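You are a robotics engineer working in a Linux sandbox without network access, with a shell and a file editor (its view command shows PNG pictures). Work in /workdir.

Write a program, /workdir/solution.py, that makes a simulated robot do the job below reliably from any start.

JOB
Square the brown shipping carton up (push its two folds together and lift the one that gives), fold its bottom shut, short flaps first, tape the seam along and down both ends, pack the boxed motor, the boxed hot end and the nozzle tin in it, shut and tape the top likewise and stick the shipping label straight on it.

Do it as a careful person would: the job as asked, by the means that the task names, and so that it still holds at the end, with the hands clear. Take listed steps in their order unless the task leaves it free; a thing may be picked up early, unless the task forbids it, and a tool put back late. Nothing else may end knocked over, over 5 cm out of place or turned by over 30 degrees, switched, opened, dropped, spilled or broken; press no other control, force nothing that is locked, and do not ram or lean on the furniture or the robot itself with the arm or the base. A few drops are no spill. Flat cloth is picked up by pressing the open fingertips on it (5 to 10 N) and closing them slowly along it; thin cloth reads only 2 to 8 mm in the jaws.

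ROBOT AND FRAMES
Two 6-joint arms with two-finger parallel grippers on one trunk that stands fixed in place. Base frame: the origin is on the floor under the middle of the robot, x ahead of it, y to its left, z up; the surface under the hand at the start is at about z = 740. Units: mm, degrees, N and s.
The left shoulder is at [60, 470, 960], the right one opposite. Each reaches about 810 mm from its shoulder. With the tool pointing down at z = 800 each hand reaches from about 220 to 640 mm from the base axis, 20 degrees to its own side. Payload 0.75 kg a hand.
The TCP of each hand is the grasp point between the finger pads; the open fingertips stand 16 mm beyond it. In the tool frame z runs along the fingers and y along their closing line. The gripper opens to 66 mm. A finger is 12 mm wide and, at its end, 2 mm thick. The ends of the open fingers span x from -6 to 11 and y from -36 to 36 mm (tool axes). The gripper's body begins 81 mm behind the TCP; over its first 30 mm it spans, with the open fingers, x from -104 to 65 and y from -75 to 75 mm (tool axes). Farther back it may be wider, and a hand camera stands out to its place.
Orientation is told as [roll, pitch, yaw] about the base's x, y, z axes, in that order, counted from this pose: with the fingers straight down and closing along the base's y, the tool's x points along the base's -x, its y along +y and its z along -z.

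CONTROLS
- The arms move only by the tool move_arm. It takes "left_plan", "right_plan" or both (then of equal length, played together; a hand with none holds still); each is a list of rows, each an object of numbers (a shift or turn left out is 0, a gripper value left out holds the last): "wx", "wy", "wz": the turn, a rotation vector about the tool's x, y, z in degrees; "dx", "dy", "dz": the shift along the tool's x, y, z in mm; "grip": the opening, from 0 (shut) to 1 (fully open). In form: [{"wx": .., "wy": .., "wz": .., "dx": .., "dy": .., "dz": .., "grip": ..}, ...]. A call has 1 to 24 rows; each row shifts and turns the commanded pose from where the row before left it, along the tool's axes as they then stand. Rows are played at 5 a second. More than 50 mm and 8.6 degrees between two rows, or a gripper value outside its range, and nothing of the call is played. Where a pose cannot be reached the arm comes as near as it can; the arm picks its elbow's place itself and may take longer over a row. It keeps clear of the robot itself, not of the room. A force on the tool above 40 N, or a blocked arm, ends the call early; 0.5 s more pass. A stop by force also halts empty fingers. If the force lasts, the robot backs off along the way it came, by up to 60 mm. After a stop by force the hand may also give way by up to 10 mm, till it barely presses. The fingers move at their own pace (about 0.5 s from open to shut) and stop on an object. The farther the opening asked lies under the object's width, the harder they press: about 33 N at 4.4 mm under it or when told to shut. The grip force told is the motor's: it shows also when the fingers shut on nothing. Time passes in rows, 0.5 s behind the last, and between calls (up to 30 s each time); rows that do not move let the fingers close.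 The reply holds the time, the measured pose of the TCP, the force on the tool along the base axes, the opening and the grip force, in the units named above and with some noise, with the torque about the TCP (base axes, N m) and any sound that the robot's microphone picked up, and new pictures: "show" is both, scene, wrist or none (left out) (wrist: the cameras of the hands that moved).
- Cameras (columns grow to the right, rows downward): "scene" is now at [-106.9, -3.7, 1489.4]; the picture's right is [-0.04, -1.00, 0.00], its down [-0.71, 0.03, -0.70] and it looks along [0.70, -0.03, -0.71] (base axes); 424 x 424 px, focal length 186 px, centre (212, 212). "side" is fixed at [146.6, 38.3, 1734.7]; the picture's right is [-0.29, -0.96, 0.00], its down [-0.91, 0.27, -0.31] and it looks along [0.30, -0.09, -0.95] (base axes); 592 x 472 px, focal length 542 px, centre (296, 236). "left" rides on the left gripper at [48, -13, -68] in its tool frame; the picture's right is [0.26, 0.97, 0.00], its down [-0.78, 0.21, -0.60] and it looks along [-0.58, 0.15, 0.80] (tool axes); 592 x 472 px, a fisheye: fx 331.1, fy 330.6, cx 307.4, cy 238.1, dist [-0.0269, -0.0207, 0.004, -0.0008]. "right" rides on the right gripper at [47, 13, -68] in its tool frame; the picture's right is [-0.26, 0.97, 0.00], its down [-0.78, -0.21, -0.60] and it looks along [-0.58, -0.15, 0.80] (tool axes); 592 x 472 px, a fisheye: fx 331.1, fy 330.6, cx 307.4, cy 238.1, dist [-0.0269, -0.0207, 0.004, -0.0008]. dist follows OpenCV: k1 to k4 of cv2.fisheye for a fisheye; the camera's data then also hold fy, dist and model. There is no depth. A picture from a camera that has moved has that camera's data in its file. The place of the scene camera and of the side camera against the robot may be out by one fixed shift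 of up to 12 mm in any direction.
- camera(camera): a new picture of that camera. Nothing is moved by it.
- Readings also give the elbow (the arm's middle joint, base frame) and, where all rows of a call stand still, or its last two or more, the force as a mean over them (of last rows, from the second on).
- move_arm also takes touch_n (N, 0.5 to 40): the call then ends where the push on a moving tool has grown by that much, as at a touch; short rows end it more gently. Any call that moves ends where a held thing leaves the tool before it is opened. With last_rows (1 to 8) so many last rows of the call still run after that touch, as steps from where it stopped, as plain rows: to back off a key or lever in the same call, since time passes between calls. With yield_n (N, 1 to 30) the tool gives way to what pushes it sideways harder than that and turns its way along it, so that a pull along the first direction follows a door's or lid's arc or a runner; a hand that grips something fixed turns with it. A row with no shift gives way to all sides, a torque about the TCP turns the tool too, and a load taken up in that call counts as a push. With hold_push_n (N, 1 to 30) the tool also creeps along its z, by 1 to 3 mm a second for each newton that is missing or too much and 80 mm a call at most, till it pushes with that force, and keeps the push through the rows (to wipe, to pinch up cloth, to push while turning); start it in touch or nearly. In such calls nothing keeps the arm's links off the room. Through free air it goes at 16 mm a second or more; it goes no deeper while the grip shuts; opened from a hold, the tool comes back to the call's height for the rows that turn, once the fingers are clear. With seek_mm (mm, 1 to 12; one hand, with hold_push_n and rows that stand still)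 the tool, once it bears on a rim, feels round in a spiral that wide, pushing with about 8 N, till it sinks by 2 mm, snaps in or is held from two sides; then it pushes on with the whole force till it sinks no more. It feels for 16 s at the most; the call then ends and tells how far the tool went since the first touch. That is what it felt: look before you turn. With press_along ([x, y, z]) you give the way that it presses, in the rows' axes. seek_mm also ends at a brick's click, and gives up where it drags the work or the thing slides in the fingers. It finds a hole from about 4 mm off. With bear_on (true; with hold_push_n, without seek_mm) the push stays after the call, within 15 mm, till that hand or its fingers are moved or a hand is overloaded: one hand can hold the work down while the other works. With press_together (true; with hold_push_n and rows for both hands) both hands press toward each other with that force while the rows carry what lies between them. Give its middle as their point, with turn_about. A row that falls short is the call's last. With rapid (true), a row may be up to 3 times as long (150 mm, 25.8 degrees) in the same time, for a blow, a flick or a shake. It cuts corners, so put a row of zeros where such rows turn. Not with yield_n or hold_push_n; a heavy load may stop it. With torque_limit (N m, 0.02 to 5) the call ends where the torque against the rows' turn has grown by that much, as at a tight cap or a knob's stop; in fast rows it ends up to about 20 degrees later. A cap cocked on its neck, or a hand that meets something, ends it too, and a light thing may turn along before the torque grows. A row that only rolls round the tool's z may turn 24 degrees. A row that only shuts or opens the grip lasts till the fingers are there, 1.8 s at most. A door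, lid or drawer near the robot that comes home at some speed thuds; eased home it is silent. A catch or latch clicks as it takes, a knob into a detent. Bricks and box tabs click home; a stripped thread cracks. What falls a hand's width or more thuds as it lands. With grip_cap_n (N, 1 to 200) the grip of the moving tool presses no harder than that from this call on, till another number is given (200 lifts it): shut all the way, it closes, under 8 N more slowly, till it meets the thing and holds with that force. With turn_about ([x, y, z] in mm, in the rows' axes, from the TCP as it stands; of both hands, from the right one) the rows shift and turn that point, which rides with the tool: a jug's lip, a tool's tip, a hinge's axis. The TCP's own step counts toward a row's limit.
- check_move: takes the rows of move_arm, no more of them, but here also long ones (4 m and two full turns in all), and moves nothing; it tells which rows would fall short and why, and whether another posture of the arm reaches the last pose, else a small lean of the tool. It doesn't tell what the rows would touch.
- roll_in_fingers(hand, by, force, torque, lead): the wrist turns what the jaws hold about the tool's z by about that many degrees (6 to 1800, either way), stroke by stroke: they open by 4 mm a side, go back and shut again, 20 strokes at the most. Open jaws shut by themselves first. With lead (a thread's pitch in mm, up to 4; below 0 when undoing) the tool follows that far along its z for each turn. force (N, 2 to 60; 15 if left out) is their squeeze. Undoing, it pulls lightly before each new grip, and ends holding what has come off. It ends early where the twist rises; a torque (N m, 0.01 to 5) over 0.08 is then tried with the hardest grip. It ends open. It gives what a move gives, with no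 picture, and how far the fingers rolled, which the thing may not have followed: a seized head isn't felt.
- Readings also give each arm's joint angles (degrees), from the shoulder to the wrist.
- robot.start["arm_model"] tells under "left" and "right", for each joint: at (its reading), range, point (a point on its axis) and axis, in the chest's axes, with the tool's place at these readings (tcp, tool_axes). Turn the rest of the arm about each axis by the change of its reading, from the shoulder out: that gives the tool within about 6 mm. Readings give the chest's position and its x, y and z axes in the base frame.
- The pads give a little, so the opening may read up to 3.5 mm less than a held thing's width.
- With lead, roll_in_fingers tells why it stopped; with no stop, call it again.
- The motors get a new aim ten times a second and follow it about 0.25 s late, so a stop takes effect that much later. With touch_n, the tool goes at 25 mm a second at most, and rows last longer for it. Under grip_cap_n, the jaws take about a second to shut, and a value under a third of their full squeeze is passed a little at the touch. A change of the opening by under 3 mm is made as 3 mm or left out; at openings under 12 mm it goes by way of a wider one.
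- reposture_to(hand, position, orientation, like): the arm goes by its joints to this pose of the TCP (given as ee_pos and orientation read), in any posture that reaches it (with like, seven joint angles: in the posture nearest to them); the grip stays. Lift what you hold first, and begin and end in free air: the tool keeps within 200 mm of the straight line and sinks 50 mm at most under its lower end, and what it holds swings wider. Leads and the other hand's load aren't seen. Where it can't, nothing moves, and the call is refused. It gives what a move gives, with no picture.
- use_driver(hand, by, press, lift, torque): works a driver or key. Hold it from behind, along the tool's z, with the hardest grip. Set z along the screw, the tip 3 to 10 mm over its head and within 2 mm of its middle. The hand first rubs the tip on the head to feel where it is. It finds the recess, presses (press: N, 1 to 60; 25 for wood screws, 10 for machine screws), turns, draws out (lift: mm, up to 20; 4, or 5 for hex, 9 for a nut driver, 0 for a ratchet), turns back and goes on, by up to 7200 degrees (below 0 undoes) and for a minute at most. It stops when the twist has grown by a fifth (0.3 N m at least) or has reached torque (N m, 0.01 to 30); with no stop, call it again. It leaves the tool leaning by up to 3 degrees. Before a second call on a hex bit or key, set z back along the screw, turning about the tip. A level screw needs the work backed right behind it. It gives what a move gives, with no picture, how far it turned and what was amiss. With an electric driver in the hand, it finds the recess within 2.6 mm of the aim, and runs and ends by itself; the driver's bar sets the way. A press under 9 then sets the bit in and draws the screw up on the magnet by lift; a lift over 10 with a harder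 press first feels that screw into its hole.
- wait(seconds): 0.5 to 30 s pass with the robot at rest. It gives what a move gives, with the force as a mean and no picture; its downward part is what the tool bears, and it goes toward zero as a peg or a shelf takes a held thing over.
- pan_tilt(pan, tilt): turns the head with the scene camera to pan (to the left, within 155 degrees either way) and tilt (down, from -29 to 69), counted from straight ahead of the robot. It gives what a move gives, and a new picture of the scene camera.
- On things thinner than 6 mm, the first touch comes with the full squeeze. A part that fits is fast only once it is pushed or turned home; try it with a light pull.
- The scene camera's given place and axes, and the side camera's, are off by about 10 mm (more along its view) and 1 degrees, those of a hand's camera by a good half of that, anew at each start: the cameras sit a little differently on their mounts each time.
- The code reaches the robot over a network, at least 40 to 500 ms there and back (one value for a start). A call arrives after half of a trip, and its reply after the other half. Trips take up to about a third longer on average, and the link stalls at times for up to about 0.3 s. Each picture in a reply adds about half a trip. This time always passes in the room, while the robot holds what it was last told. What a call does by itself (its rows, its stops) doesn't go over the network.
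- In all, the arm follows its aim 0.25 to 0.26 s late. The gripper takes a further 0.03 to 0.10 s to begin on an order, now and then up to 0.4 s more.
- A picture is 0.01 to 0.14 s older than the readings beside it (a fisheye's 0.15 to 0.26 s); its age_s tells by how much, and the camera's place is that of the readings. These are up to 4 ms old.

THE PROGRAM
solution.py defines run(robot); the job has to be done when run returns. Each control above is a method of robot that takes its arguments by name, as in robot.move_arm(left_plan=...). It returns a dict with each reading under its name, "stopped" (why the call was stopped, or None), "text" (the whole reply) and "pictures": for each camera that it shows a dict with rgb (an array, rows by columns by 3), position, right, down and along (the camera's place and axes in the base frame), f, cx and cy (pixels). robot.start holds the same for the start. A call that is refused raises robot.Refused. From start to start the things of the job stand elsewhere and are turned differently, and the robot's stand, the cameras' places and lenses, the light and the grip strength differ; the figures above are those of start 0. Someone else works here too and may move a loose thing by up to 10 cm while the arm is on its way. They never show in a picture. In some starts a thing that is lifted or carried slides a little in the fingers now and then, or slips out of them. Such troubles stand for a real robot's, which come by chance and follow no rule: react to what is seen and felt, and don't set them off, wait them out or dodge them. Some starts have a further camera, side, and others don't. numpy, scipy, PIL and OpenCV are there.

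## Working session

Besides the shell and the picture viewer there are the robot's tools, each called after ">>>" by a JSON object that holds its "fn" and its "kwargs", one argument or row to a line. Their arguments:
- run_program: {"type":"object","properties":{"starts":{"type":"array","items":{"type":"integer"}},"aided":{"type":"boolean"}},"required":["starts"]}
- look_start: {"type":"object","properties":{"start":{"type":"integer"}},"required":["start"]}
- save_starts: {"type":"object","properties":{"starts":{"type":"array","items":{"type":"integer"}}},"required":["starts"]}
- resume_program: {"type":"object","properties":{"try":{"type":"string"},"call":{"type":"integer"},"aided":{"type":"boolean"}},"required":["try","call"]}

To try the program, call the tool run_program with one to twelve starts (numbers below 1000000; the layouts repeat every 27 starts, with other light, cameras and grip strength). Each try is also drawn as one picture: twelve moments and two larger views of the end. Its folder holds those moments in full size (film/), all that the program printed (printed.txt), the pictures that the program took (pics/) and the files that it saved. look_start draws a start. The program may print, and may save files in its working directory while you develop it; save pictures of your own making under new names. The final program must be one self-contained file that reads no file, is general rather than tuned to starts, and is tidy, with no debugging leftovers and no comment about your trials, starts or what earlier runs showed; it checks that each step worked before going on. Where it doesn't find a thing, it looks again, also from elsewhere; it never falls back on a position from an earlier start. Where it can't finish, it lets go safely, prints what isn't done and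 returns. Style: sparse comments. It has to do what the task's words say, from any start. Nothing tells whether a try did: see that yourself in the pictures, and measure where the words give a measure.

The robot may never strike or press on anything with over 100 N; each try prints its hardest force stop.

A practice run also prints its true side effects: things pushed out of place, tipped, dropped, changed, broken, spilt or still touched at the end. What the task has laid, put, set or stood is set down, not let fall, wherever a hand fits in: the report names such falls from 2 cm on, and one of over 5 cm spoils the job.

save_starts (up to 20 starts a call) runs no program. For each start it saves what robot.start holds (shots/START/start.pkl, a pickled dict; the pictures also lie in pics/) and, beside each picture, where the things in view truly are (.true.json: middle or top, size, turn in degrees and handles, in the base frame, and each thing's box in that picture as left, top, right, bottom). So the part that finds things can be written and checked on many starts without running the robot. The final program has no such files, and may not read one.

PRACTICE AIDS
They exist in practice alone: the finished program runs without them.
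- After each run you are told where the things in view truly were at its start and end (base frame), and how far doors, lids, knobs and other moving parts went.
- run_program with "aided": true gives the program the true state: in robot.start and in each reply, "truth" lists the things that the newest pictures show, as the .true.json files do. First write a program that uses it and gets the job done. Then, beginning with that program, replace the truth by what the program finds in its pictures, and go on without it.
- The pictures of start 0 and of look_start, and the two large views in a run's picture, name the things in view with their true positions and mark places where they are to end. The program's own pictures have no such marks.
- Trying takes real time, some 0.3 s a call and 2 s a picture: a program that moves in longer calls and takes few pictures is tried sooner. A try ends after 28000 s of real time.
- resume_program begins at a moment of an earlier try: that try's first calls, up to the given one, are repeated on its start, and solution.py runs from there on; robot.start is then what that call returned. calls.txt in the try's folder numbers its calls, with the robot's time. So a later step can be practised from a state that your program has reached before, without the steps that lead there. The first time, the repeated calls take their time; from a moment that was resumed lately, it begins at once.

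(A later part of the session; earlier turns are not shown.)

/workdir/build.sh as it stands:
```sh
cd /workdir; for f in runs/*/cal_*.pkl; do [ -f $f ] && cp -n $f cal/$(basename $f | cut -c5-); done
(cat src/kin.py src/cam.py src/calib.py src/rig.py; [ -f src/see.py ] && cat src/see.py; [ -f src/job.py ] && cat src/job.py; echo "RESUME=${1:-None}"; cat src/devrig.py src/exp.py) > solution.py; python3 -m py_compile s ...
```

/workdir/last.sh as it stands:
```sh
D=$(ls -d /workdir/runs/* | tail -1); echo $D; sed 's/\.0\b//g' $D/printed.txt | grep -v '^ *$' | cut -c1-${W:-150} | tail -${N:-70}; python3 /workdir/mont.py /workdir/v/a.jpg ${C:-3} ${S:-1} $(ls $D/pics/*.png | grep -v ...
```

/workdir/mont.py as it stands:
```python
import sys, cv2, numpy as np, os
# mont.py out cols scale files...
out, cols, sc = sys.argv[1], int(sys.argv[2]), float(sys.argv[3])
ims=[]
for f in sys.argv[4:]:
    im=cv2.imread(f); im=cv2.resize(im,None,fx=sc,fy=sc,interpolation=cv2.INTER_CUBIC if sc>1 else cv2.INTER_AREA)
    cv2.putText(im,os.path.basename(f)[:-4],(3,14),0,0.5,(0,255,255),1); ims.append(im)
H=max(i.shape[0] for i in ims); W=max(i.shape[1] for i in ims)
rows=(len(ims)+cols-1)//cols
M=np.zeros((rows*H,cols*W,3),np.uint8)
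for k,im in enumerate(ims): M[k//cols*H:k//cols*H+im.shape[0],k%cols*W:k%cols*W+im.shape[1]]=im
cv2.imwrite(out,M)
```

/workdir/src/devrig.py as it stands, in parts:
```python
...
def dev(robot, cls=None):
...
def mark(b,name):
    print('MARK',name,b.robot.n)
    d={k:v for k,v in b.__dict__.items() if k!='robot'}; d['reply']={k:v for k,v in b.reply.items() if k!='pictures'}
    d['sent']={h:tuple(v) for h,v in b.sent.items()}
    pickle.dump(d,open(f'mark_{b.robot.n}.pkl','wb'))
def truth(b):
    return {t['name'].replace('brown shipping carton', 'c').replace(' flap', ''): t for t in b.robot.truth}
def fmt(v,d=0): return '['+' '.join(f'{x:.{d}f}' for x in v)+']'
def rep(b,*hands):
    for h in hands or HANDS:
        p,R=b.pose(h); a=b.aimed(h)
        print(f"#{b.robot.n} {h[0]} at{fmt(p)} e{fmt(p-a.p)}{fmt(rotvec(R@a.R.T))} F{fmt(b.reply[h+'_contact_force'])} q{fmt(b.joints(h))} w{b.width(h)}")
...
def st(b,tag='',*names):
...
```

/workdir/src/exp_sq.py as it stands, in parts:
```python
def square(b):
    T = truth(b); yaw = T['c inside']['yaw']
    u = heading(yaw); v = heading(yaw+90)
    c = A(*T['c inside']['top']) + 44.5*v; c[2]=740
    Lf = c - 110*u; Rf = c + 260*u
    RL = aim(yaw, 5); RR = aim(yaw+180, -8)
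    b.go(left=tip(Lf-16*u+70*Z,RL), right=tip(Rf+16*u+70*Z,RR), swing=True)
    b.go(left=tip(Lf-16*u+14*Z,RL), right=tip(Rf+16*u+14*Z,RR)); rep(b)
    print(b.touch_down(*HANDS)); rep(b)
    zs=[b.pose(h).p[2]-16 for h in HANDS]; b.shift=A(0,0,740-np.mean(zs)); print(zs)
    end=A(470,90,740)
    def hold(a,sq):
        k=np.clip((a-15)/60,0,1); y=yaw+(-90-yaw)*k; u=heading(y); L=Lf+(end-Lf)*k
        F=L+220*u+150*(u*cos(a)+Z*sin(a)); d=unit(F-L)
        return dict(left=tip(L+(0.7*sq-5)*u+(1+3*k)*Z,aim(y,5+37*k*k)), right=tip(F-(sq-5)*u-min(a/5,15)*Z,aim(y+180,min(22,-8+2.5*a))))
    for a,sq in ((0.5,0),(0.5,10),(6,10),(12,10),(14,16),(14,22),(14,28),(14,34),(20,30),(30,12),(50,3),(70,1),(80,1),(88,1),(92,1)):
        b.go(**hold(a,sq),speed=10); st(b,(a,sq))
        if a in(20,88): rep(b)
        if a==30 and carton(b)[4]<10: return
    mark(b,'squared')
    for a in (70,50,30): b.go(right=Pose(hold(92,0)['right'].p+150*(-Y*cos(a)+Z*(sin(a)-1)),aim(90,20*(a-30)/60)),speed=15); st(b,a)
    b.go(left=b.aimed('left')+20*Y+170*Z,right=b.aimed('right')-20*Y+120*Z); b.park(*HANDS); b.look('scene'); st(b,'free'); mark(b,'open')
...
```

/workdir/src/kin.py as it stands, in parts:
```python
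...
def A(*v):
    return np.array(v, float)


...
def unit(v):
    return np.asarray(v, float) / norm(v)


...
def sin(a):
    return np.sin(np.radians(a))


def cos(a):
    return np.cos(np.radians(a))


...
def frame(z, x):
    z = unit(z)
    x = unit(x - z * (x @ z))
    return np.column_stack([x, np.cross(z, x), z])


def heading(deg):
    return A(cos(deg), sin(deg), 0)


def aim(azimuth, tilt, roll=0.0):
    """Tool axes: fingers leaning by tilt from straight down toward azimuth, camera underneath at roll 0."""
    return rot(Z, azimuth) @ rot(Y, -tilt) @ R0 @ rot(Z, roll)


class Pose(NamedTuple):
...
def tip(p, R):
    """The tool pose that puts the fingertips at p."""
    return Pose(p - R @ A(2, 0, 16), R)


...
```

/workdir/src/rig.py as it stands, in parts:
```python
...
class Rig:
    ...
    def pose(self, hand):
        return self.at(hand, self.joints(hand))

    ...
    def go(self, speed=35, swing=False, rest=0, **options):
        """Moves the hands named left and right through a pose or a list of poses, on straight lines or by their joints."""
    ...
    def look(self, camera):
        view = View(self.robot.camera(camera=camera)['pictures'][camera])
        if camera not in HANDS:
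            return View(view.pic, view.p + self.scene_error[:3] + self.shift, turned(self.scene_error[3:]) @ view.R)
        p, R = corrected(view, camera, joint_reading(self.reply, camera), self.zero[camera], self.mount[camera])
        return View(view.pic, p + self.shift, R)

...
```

>>> {"fn": "run_program", "kwargs": {
  "starts": [0],
  "aided": true
}}

```text
start 0: the program ran to its end; ended at 64 s after 55 calls; force stops 0; side effects: none; picture: runs/038_start0/film.png
truly, at the start (base frame, mm): brown shipping carton middle [442.0, 99.0, 742.0], turned -83.0 degrees; boxed motor middle [524.0, 314.0, 775.0], turned -95.0 degrees; brown shipping carton inside top [398.0, 94.0, 818.0], turned -83.0 degrees; boxed hot end middle [433.0, 330.0, 769.0], turned -104.0 degrees; nozzle tin middle [344.0, 342.0, 766.0], turned -100.0 degrees; shipping label middle [396.0, -428.0, 829.0], turned -93.0 degrees; brown shipping carton back bottom flap middle [373.0, -61.0, 751.0], turned to 0.0 degrees (shut 90.0, open 0.0); brown shipping carton back wall middle [461.0, -50.0, 751.0], turned to 178.0 degrees (shut 90.0, open 0.0); brown shipping carton front bottom flap middle [354.0, 88.0, 742.0], turned to 0.0 degrees (shut 90.0, open 0.0); brown shipping carton left bottom flap middle [354.0, 123.0, 748.0], turned to 0.0 degrees (shut 90.0, open 0.0); brown shipping carton back top flap middle [550.0, -38.0, 751.0], turned to 0.0 degrees (shut 90.0, open 0.0); red tape gun middle [466.0, -283.0, 783.0], turned -1.0 degrees; order board middle [435.0, 330.0, 747.0], turned -100.0 degrees; brown shipping carton left wall middle [438.0, 134.0, 748.0], turned to 2.0 degrees (shut 90.0, open 0.0); brown shipping carton front top flap middle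 [531.0, 110.0, 742.0], turned to 0.0 degrees (shut 90.0, open 0.0); brown shipping carton left top flap middle [522.0, 145.0, 748.0], turned to 0.0 degrees (shut 90.0, open 0.0)
truly, at the end (base frame, mm): brown shipping carton middle [484.0, 95.0, 742.0], turned -83.0 degrees; boxed motor middle [524.0, 314.0, 775.0], turned -95.0 degrees; brown shipping carton inside top [440.0, 90.0, 818.0], turned -83.0 degrees; boxed hot end middle [433.0, 330.0, 769.0], turned -104.0 degrees; nozzle tin middle [344.0, 342.0, 766.0], turned -100.0 degrees; shipping label middle [396.0, -428.0, 829.0], turned -93.0 degrees; red tape gun middle [466.0, -283.0, 783.0], turned -1.0 degrees; brown shipping carton left wall middle [480.0, 130.0, 748.0], turned to 2.0 degrees (shut 90.0, open 0.0); brown shipping carton right wall middle [506.0, -89.0, 744.0], turned to 2.0 degrees (shut 90.0, open 0.0); order board middle [435.0, 330.0, 747.0], turned -100.0 degrees; brown shipping carton left bottom flap middle [396.0, 120.0, 748.0], turned to 0.0 degrees (shut 90.0, open 0.0); brown shipping carton left top flap middle [564.0, 140.0, 749.0], turned to -1.1 degrees (shut 90.0, open 0.0); brown shipping carton right bottom flap middle [422.0, -99.0, 744.0], turned to 0.0 degrees (shut 90.0, open 0.0); brown shipping carton back wall middle [502.0, -54.0, 751.0], turned to 178.0 degrees (shut 90.0, open 0.0); brown shipping carton front bottom flap middle [396.0, 85.0, 742.0], turned to 0.1 degrees (shut 90.0, open 0.0); brown shipping carton back bottom flap middle [414.0, -64.0, 751.0], turned to 0.1 degrees (shut 90.0, open 0.0)
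truly, parts that move: brown shipping carton back bottom flap turns from 90 (shut) to 0 (open) degrees: 0 at the start, 0 to 0.1 on the way, 0.1 at the end; brown shipping carton back wall turns from 90 (shut) to 0 (open) degrees: 178 at the start, 177.2 to 178 on the way, 178 at the end; brown shipping carton front bottom flap turns from 90 (shut) to 0 (open) degrees: 0 at the start, 0 to 0.1 on the way, 0.1 at the end; brown shipping carton left bottom flap turns from 90 (shut) to 0 (open) degrees: 0 at the start, 0 to 0 on the way, 0 at the end; brown shipping carton back top flap turns from 90 (shut) to 0 (open) degrees: 0 at the start, 0 to 0.1 on the way, 0.1 at the end; brown shipping carton left wall turns from 90 (shut) to 0 (open) degrees: 2 at the start, 2 to 2.7 on the way, 2 at the end; brown shipping carton front top flap turns from 90 (shut) to 0 (open) degrees: 0 at the start, 0 to 2.8 on the way, 1.2 at the end; brown shipping carton left top flap turns from 90 (shut) to 0 (open) degrees: 0 at the start, -2.2 to 0 on the way, -1.1 at the end
209 | 3.4 1.4 1.0 -0.2 2/0/17/371 z 742.8 746.9 2/2/11/369 2/4/11/369 2/5/10/366
208 | 3.0 2.3 0.5 2/0/12/371 z 743.0 747.6 2/2/12/369 2/4/12/368 3/5/10/366
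207 | 2.3 0.1 2/0/14/370 z 742.9 748.1 2/2/11/369 2/4/10/367
207 | 1.6 0.6 2/0/13/371 z 743.4 746.8 2/2/12/369 2/5/12/368 2/5/9/368 2/5/10/367 2/5/15/368 2/5/17/368 2/5/16/369
```

```bash
cd /workdir
cat > src/exp.py <<'E'
def corner(p,R): return Pose(p-R@A(-2.7,0,16),R)
def cp(b,h):
    p,R=b.pose(h); return p+R@A(-2.7,0,16)
def run(robot):
    b=dev(robot); b.look('scene'); b.shift=A(0,0,-5.7)
    T = truth(b); yaw = T['c inside']['yaw']
    u = heading(yaw); v = heading(yaw+90)
    c = A(*T['c inside']['top']) + 44.5*v; c[2]=740
    d=unit(u-v); L=c-108*u+126*v+33*d; F=c+258*u-126*v-33*d
    def hold(a,sq):
        k=np.clip((a-25)/55,0,1); sh=70*k*u
        return dict(left=corner(L+sq*d*.6+(1+3*k)*Z+sh,aim(yaw-45,12+25*k)),right=corner(F-sq*d+3*Z+150*(u*(cos(a)-1)+Z*sin(a))+sh,aim(yaw+135,17+min(a,10))))
    b.go(**{h:p+70*Z for h,p in hold(0,-20).items()},swing=True); b.go(**hold(0,-20),speed=20)
    for t in ((0,0),(0,12),(5,14),(10,14),(20,14),(35,10),(50,6),(65,4),(75,4),(85,4)):
        b.go(**hold(*t),speed=10); st(b,t)
        if t[0] in (5,85): rep(b)
    b.look('left'); b.look('right'); mark(b,'cracked')
E
sh build.sh
```

```text
(no output)
```

>>> {"fn": "run_program", "kwargs": {
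  "starts": [0],
  "aided": true
}}

```text
start 0: the program crashed; ended at 19 s after 13 calls; force stops 1, the hardest at 40 N; side effects: carton left top is still touched; carton right bottom is still touched; carton front top is still touched; picture: runs/039_start0/film.png
truly, at the start (base frame, mm): brown shipping carton middle [442.0, 99.0, 742.0], turned -83.0 degrees; boxed motor middle [524.0, 314.0, 775.0], turned -95.0 degrees; brown shipping carton inside top [398.0, 94.0, 818.0], turned -83.0 degrees; boxed hot end middle [433.0, 330.0, 769.0], turned -104.0 degrees; nozzle tin middle [344.0, 342.0, 766.0], turned -100.0 degrees; shipping label middle [396.0, -428.0, 829.0], turned -93.0 degrees; brown shipping carton back bottom flap middle [373.0, -61.0, 751.0], turned to 0.0 degrees (shut 90.0, open 0.0); brown shipping carton back wall middle [461.0, -50.0, 751.0], turned to 178.0 degrees (shut 90.0, open 0.0); brown shipping carton front bottom flap middle [354.0, 88.0, 742.0], turned to 0.0 degrees (shut 90.0, open 0.0); brown shipping carton left bottom flap middle [354.0, 123.0, 748.0], turned to 0.0 degrees (shut 90.0, open 0.0); brown shipping carton back top flap middle [550.0, -38.0, 751.0], turned to 0.0 degrees (shut 90.0, open 0.0); red tape gun middle [466.0, -283.0, 783.0], turned -1.0 degrees; order board middle [435.0, 330.0, 747.0], turned -100.0 degrees; brown shipping carton left wall middle [438.0, 134.0, 748.0], turned to 2.0 degrees (shut 90.0, open 0.0); brown shipping carton front top flap middle [531.0, 110.0, 742.0], turned to 0.0 degrees (shut 90.0, open 0.0); brown shipping carton left top flap middle [522.0, 145.0, 748.0], turned to 0.0 degrees (shut 90.0, open 0.0)
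truly, at the end (base frame, mm): brown shipping carton middle [459.0, 95.0, 781.0], turned -86.0 degrees; boxed motor middle [524.0, 314.0, 775.0], turned -95.0 degrees; brown shipping carton inside top [425.0, 110.0, 861.0], turned -86.0 degrees; boxed hot end middle [433.0, 330.0, 769.0], turned -104.0 degrees; nozzle tin middle [344.0, 342.0, 766.0], turned -100.0 degrees; shipping label middle [396.0, -428.0, 829.0], turned -93.0 degrees; brown shipping carton left top flap middle [542.0, 135.0, 771.0], turned to -0.5 degrees (shut 90.0, open 0.0); brown shipping carton right bottom flap middle [388.0, -87.0, 838.0], turned to 0.3 degrees (shut 90.0, open 0.0); brown shipping carton front top flap middle [547.0, 99.0, 769.0], turned to 1.0 degrees (shut 90.0, open 0.0); brown shipping carton back bottom flap middle [384.0, -50.0, 841.0], turned to -1.4 degrees (shut 90.0, open 0.0); brown shipping carton left wall middle [458.0, 132.0, 783.0], turned to 4.7 degrees (shut 90.0, open 0.0); brown shipping carton back wall middle [471.0, -47.0, 828.0], turned to 175.3 degrees (shut 90.0, open 0.0); order board middle [435.0, 330.0, 747.0], turned -100.0 degrees; brown shipping carton left bottom flap middle [374.0, 129.0, 795.0], turned to 0.0 degrees (shut 90.0, open 0.0); red tape gun middle [466.0, -283.0, 783.0], turned -1.0 degrees; brown shipping carton front bottom flap middle [371.0, 92.0, 793.0], turned to 0.0 degrees (shut 90.0, open 0.0)
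truly, parts that move: brown shipping carton back bottom flap turns from 90 (shut) to 0 (open) degrees: 0 at the start, -1.4 to 0.5 on the way, -1.4 at the end; brown shipping carton back wall turns from 90 (shut) to 0 (open) degrees: 178 at the start, 175.3 to 178 on the way, 175.3 at the end; brown shipping carton front bottom flap turns from 90 (shut) to 0 (open) degrees: 0 at the start, 0 to 0 on the way, 0 at the end; brown shipping carton left bottom flap turns from 90 (shut) to 0 (open) degrees: 0 at the start, 0 to 0 on the way, 0 at the end; brown shipping carton back top flap turns from 90 (shut) to 0 (open) degrees: 0 at the start, 0 to 0 on the way, 0 at the end; brown shipping carton left wall turns from 90 (shut) to 0 (open) degrees: 2 at the start, 2 to 4.7 on the way, 4.7 at the end; brown shipping carton front top flap turns from 90 (shut) to 0 (open) degrees: 0 at the start, 0 to 1 on the way, 1 at the end; brown shipping carton left top flap turns from 90 (shut) to 0 (open) degrees: 0 at the start, -0.5 to 0 on the way, -0.5 at the end
STOP 7 stopped in row 3 (right hand): the force on the tool passed its limit at 40 N (t
 T (0, 0)  a=2 c[452 24 746] l-83/0 hz-0.00
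 T (0, 12)  a=2 c[456 26 746] l-83/0 hz-0.00
 T (5, 14)  a=2 c[456 26 752] l-83/1 hz-0.02
#9 l at[539 207 758] e[7 13 2][0 -1 1] F[15 -3 -4] q[25 55 59 12 68 -107] w66.1
#9 r at[370 -146 768] e[-2 -5 -1][-1 0 0] F[6 3 -6] q[45 28 115 8 17 -15] w66.1
 T (10, 14)  a=3 c[458 26 757] l-83/2 hz-0.03
 T (20, 14)  a=5 c[458 29 770] l-83/5 hz-0.06
 T (35, 10)  a=5 c[462 26 792] l-85/9 hz-0.11
 T (50, 6)  a=5 c[465 24 804] l-86/12 hz-0.14
Traceback (most recent call last):
  File "solution.py", line 531, in run
    b.go(**hold(*t),speed=10); st(b,t)
    ~~~~^^^^^^^^^^^^^^^^^^^^^
  File "solution.py", line 373, in go
    marks = [chain(h, leg(t))[2:] for t in np.linspace(0, 1, 5)]
                      ~~~^^^
  File "solution.py", line 394, in <lambda>
    return lambda t: reach(Pose(p + (pose.p - p) * t, R @ turned(w * t))) if t else q0
                     ~~~~~^^^^^^^^^^^^^^^^^^^^^^^^^^^^^^^^^^^^^^^^^^^^^^^
  File "solution.py", line 386, in reach
    raise Trouble(f'the {hand} hand cannot reach {target.p.round()}')
<run_path>.Trouble: the left hand cannot reach [544. 156. 756.]
```

```bash
cd /workdir
cat > src/exp.py <<'E'
def blade(p,R): return Pose(p-R@A(2.5,36,16),R)
def bp(b):
    p,R=b.pose('right'); return p+R@A(2.5,36,16)
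def flat(b):
    T = truth(b); yaw = T['c inside']['yaw']
    u = heading(yaw); v = heading(yaw+90)
    c = A(*T['c inside']['top']) + 44.5*v; c[2]=740
    return c,u,v,yaw
def run(robot):
    b=dev(robot); b.look('scene'); b.shift=A(0,0,-5.7)
    c,u,v,yaw=flat(b)
    def press(c,yaw,z):
        u=heading(yaw); return dict(left=tip(c-98*u+(7+z)*Z,aim(yaw,8)),right=tip(c+200*u+(12+1.5*z)*Z,aim(yaw+180,15)))
    b.go(**press(c,yaw,70),swing=True); b.go(**press(c,yaw,10)); b.go(**press(c,yaw,-3),speed=8); rep(b)
    b.go(**press(A(510,75,740),-90,-3),speed=12); rep(b); st(b); mark(b,'dragged')
    c,u,v,yaw=flat(b)
    b.go(**press(c,yaw,15)); b.go(left=press(c,yaw,10)['left'],right=press(c,yaw,80)['right'])
    E=c+122*u-126*v
    def sp(d,z,t=57): 
        zz=v*sin(t)-Z*cos(t); return blade(E+d*v+z*Z,frame(zz,u))
    b.go(right=sp(-15,70,45),swing=True); b.go(right=sp(-15,10)); rep(b,'right')
    for t in ((-12,1),(0,1),(8,1),(14,4),(20,9,60),(24,16,64)):
        b.go(right=sp(*t),speed=6); print(fmt(bp(b)-E,1),end=''); st(b,t)
    rep(b,'right'); b.look('right'); mark(b,'hooked')
    b.go(left=press(c+18*v,yaw,-6)['left'],speed=8)
    for t in ((30,16,66),(45,14,66),(65,12,66)):
        b.go(right=sp(*t),speed=6); print(fmt(bp(b)-E,1),end=''); st(b,t)
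    rep(b); b.look('right'); mark(b,'in')
E
sh build.sh
```

```text
(no output)
```

>>> {"fn": "run_program", "kwargs": {
  "starts": [0],
  "aided": true
}}

```text
start 0: the program ran to its end; ended at 30 s after 24 calls; force stops 0; side effects: carton left is still touched; carton back bottom is still touched; picture: runs/040_start0/film.png
truly, at the start (base frame, mm): brown shipping carton middle [442.0, 99.0, 742.0], turned -83.0 degrees; boxed motor middle [524.0, 314.0, 775.0], turned -95.0 degrees; brown shipping carton inside top [398.0, 94.0, 818.0], turned -83.0 degrees; boxed hot end middle [433.0, 330.0, 769.0], turned -104.0 degrees; nozzle tin middle [344.0, 342.0, 766.0], turned -100.0 degrees; shipping label middle [396.0, -428.0, 829.0], turned -93.0 degrees; brown shipping carton back bottom flap middle [373.0, -61.0, 751.0], turned to 0.0 degrees (shut 90.0, open 0.0); brown shipping carton back wall middle [461.0, -50.0, 751.0], turned to 178.0 degrees (shut 90.0, open 0.0); brown shipping carton front bottom flap middle [354.0, 88.0, 742.0], turned to 0.0 degrees (shut 90.0, open 0.0); brown shipping carton left bottom flap middle [354.0, 123.0, 748.0], turned to 0.0 degrees (shut 90.0, open 0.0); brown shipping carton back top flap middle [550.0, -38.0, 751.0], turned to 0.0 degrees (shut 90.0, open 0.0); red tape gun middle [466.0, -283.0, 783.0], turned -1.0 degrees; order board middle [435.0, 330.0, 747.0], turned -100.0 degrees; brown shipping carton left wall middle [438.0, 134.0, 748.0], turned to 2.0 degrees (shut 90.0, open 0.0); brown shipping carton front top flap middle [531.0, 110.0, 742.0], turned to 0.0 degrees (shut 90.0, open 0.0); brown shipping carton left top flap middle [522.0, 145.0, 748.0], turned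 to 0.0 degrees (shut 90.0, open 0.0)
truly, at the end (base frame, mm): brown shipping carton middle [538.0, 77.0, 742.0], turned -90.0 degrees; boxed motor middle [524.0, 314.0, 775.0], turned -95.0 degrees; brown shipping carton inside top [493.0, 77.0, 818.0], turned -90.0 degrees; boxed hot end middle [433.0, 330.0, 769.0], turned -104.0 degrees; nozzle tin middle [344.0, 342.0, 766.0], turned -100.0 degrees; shipping label middle [396.0, -428.0, 829.0], turned -93.0 degrees; brown shipping carton back bottom flap middle [449.0, -73.0, 751.0], turned to 0.5 degrees (shut 90.0, open 0.0); brown shipping carton left wall middle [538.0, 112.0, 748.0], turned to 2.0 degrees (shut 90.0, open 0.0); brown shipping carton right bottom flap middle [453.0, -108.0, 744.0], turned to -0.1 degrees (shut 90.0, open 0.0); brown shipping carton left bottom flap middle [453.0, 112.0, 748.0], turned to 0.0 degrees (shut 90.0, open 0.0); brown shipping carton left top flap middle [623.0, 112.0, 748.0], turned to -0.1 degrees (shut 90.0, open 0.0); brown shipping carton back wall middle [538.0, -73.0, 751.0], turned to 178.0 degrees (shut 90.0, open 0.0); brown shipping carton front bottom flap middle [449.0, 77.0, 742.0], turned to 0.0 degrees (shut 90.0, open 0.0); brown shipping carton front top flap middle [627.0, 77.0, 742.0], turned to 0.4 degrees (shut 90.0, open 0.0); order board middle [435.0, 330.0, 747.0], turned -100.0 degrees; brown shipping carton back top flap middle [627.0, -73.0, 751.0], turned to 0.0 degrees (shut 90.0, open 0.0)
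truly, parts that move: brown shipping carton back bottom flap turns from 90 (shut) to 0 (open) degrees: 0 at the start, -1.1 to 0.5 on the way, 0.5 at the end; brown shipping carton back wall turns from 90 (shut) to 0 (open) degrees: 178 at the start, 178 to 178 on the way, 178 at the end; brown shipping carton front bottom flap turns from 90 (shut) to 0 (open) degrees: 0 at the start, 0 to 0 on the way, 0 at the end; brown shipping carton left bottom flap turns from 90 (shut) to 0 (open) degrees: 0 at the start, 0 to 0 on the way, 0 at the end; brown shipping carton back top flap turns from 90 (shut) to 0 (open) degrees: 0 at the start, 0 to 0 on the way, 0 at the end; brown shipping carton left wall turns from 90 (shut) to 0 (open) degrees: 2 at the start, 2 to 2 on the way, 2 at the end; brown shipping carton front top flap turns from 90 (shut) to 0 (open) degrees: 0 at the start, 0 to 0.4 on the way, 0.4 at the end; brown shipping carton left top flap turns from 90 (shut) to 0 (open) degrees: 0 at the start, -0.1 to 0 on the way, -0.1 at the end
#7 l at[427 198 763] e[-3 1 3][0 0 0] F[-5 5 18] q[34 35 98 9 42 -55] w65.2
#7 r at[468 -99 771] e[1 2 8][0 -0 -0] F[-3 -3 15] q[38 48 72 16 53 -68] w65.0
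#8 l at[514 179 764] e[4 6 4][0 -0 1] F[-11 9 9] q[30 48 72 8 56 -63] w65.8
#8 r at[506 -118 771] e[-4 9 8][0 -0 1] F[-13 -6 12] q[34 50 67 15 55 -65] w65.5
 T   a=2 c[509 7 746] l-92/0 hz-0.00
MARK dragged 8
#12 r at[368 -35 788] e[-4 -3 -1][-1 0 -0] F[-0 -0 2] q[72 47 90 -75 56 37] w66.1
[-12.8 -1.3 0.7] T (-12, 1)  a=2 c[508 7 746] l-92/0 hz-0.00
[-0.3 -1.8 1.1] T (0, 1)  a=2 c[508 7 746] l-92/0 hz-0.00
[7.4 -2.3 -0.2] T (8, 1)  a=2 c[514 7 746] l-91/0 hz-0.00
[12.2 -2.6 1.9] T (14, 4)  a=2 c[516 7 746] l-89/0 hz-0.00
[19.6 -2.7 8.1] T (20, 9, 60)  a=2 c[523 7 748] l-89/0 hz-0.02
[22.8 -4.6 12.8] T (24, 16, 64)  a=2 c[526 6 750] l-89/0 hz-0.04
#18 r at[406 -37 792] e[-1 -3 -3][-1 -0 0] F[1 1 3] q[69 50 88 -84 59 41] w66.1
MARK hooked 19
[27.4 -1.9 15.3] T (30, 16, 66)  a=2 c[537 2 746] l-90/0 hz-0.00
[44.7 -3.5 13.9] T (45, 14, 66)  a=2 c[537 2 746] l-90/0 hz-0.00
[62.0 -3.5 11.6] T (65, 12, 66)  a=2 c[538 2 746] l-90/0 hz-0.00
#23 l at[534 177 764] e[1 -3 7][-0 -0 -1] F[-10 5 10] q[29 52 64 8 60 -67] w65.5
#23 r at[443 -36 791] e[-3 -1 -0][-1 -0 0] F[-5 -8 6] q[66 53 83 -88 58 40] w65.8
MARK in 24
```

```bash
cd /workdir && N=0 C=2 P=2 sh last.sh
```

```text
/workdir/runs/040_start0
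```

View /workdir/v/a.jpg

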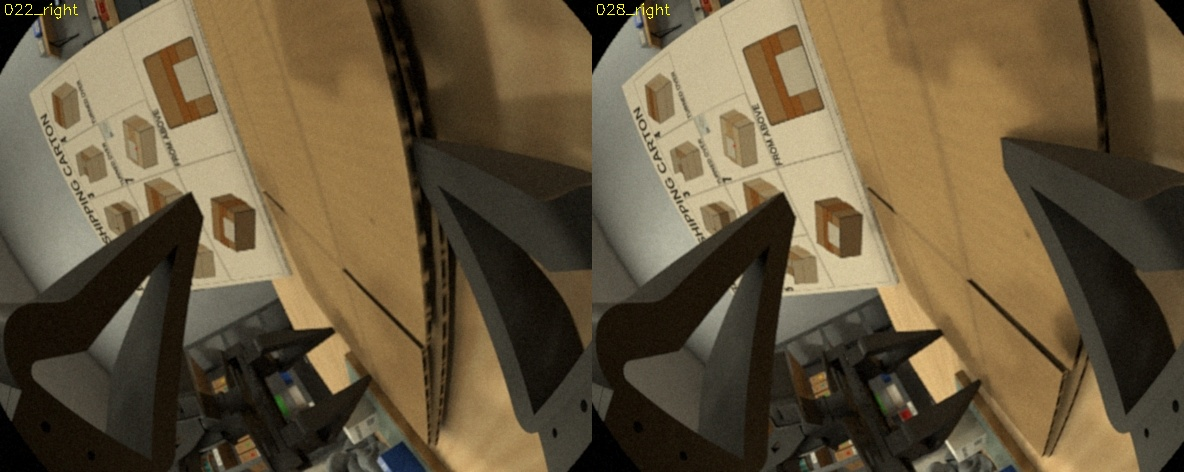

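```bash
cd /workdir && ls && wc -l src/* && cat build.sh last.sh
```

```text
__pycache__
ba.py
build.sh
cal
dev.py
last.sh
mont.py
pics
runs
sfm.py
shots
solution.py
src
start0
t1.py
t10.py
t11.py
t12.py
t13.py
t2.py
t3.py
t4.py
t5.py
t6.py
t7.py
t8.py
t9.py
v
   45 src/base0.py
  128 src/bot1.py
  107 src/calib.py
   43 src/cam.py
   59 src/devrig.py
   28 src/exp.py
   63 src/exp_old1.py
   24 src/exp_sq.py
  128 src/kin.py
  178 src/rig.py
  803 total
cd /workdir; for f in runs/*/cal_*.pkl; do [ -f $f ] && cp -n $f cal/$(basename $f | cut -c5-); done
(cat src/kin.py src/cam.py src/calib.py src/rig.py; [ -f src/see.py ] && cat src/see.py; [ -f src/job.py ] && cat src/job.py; echo "RESUME=${1:-None}"; cat src/devrig.py src/exp.py) > solution.py; python3 -m py_compile solution.py
D=$(ls -d /workdir/runs/* | tail -1); echo $D; sed 's/\.0\b//g' $D/printed.txt | grep -v '^ *$' | cut -c1-${W:-150} | tail -${N:-70}; python3 /workdir/mont.py /workdir/v/a.jpg ${C:-3} ${S:-1} $(ls $D/pics/*.png | grep -v 000_ | tail -${P:-9})
```

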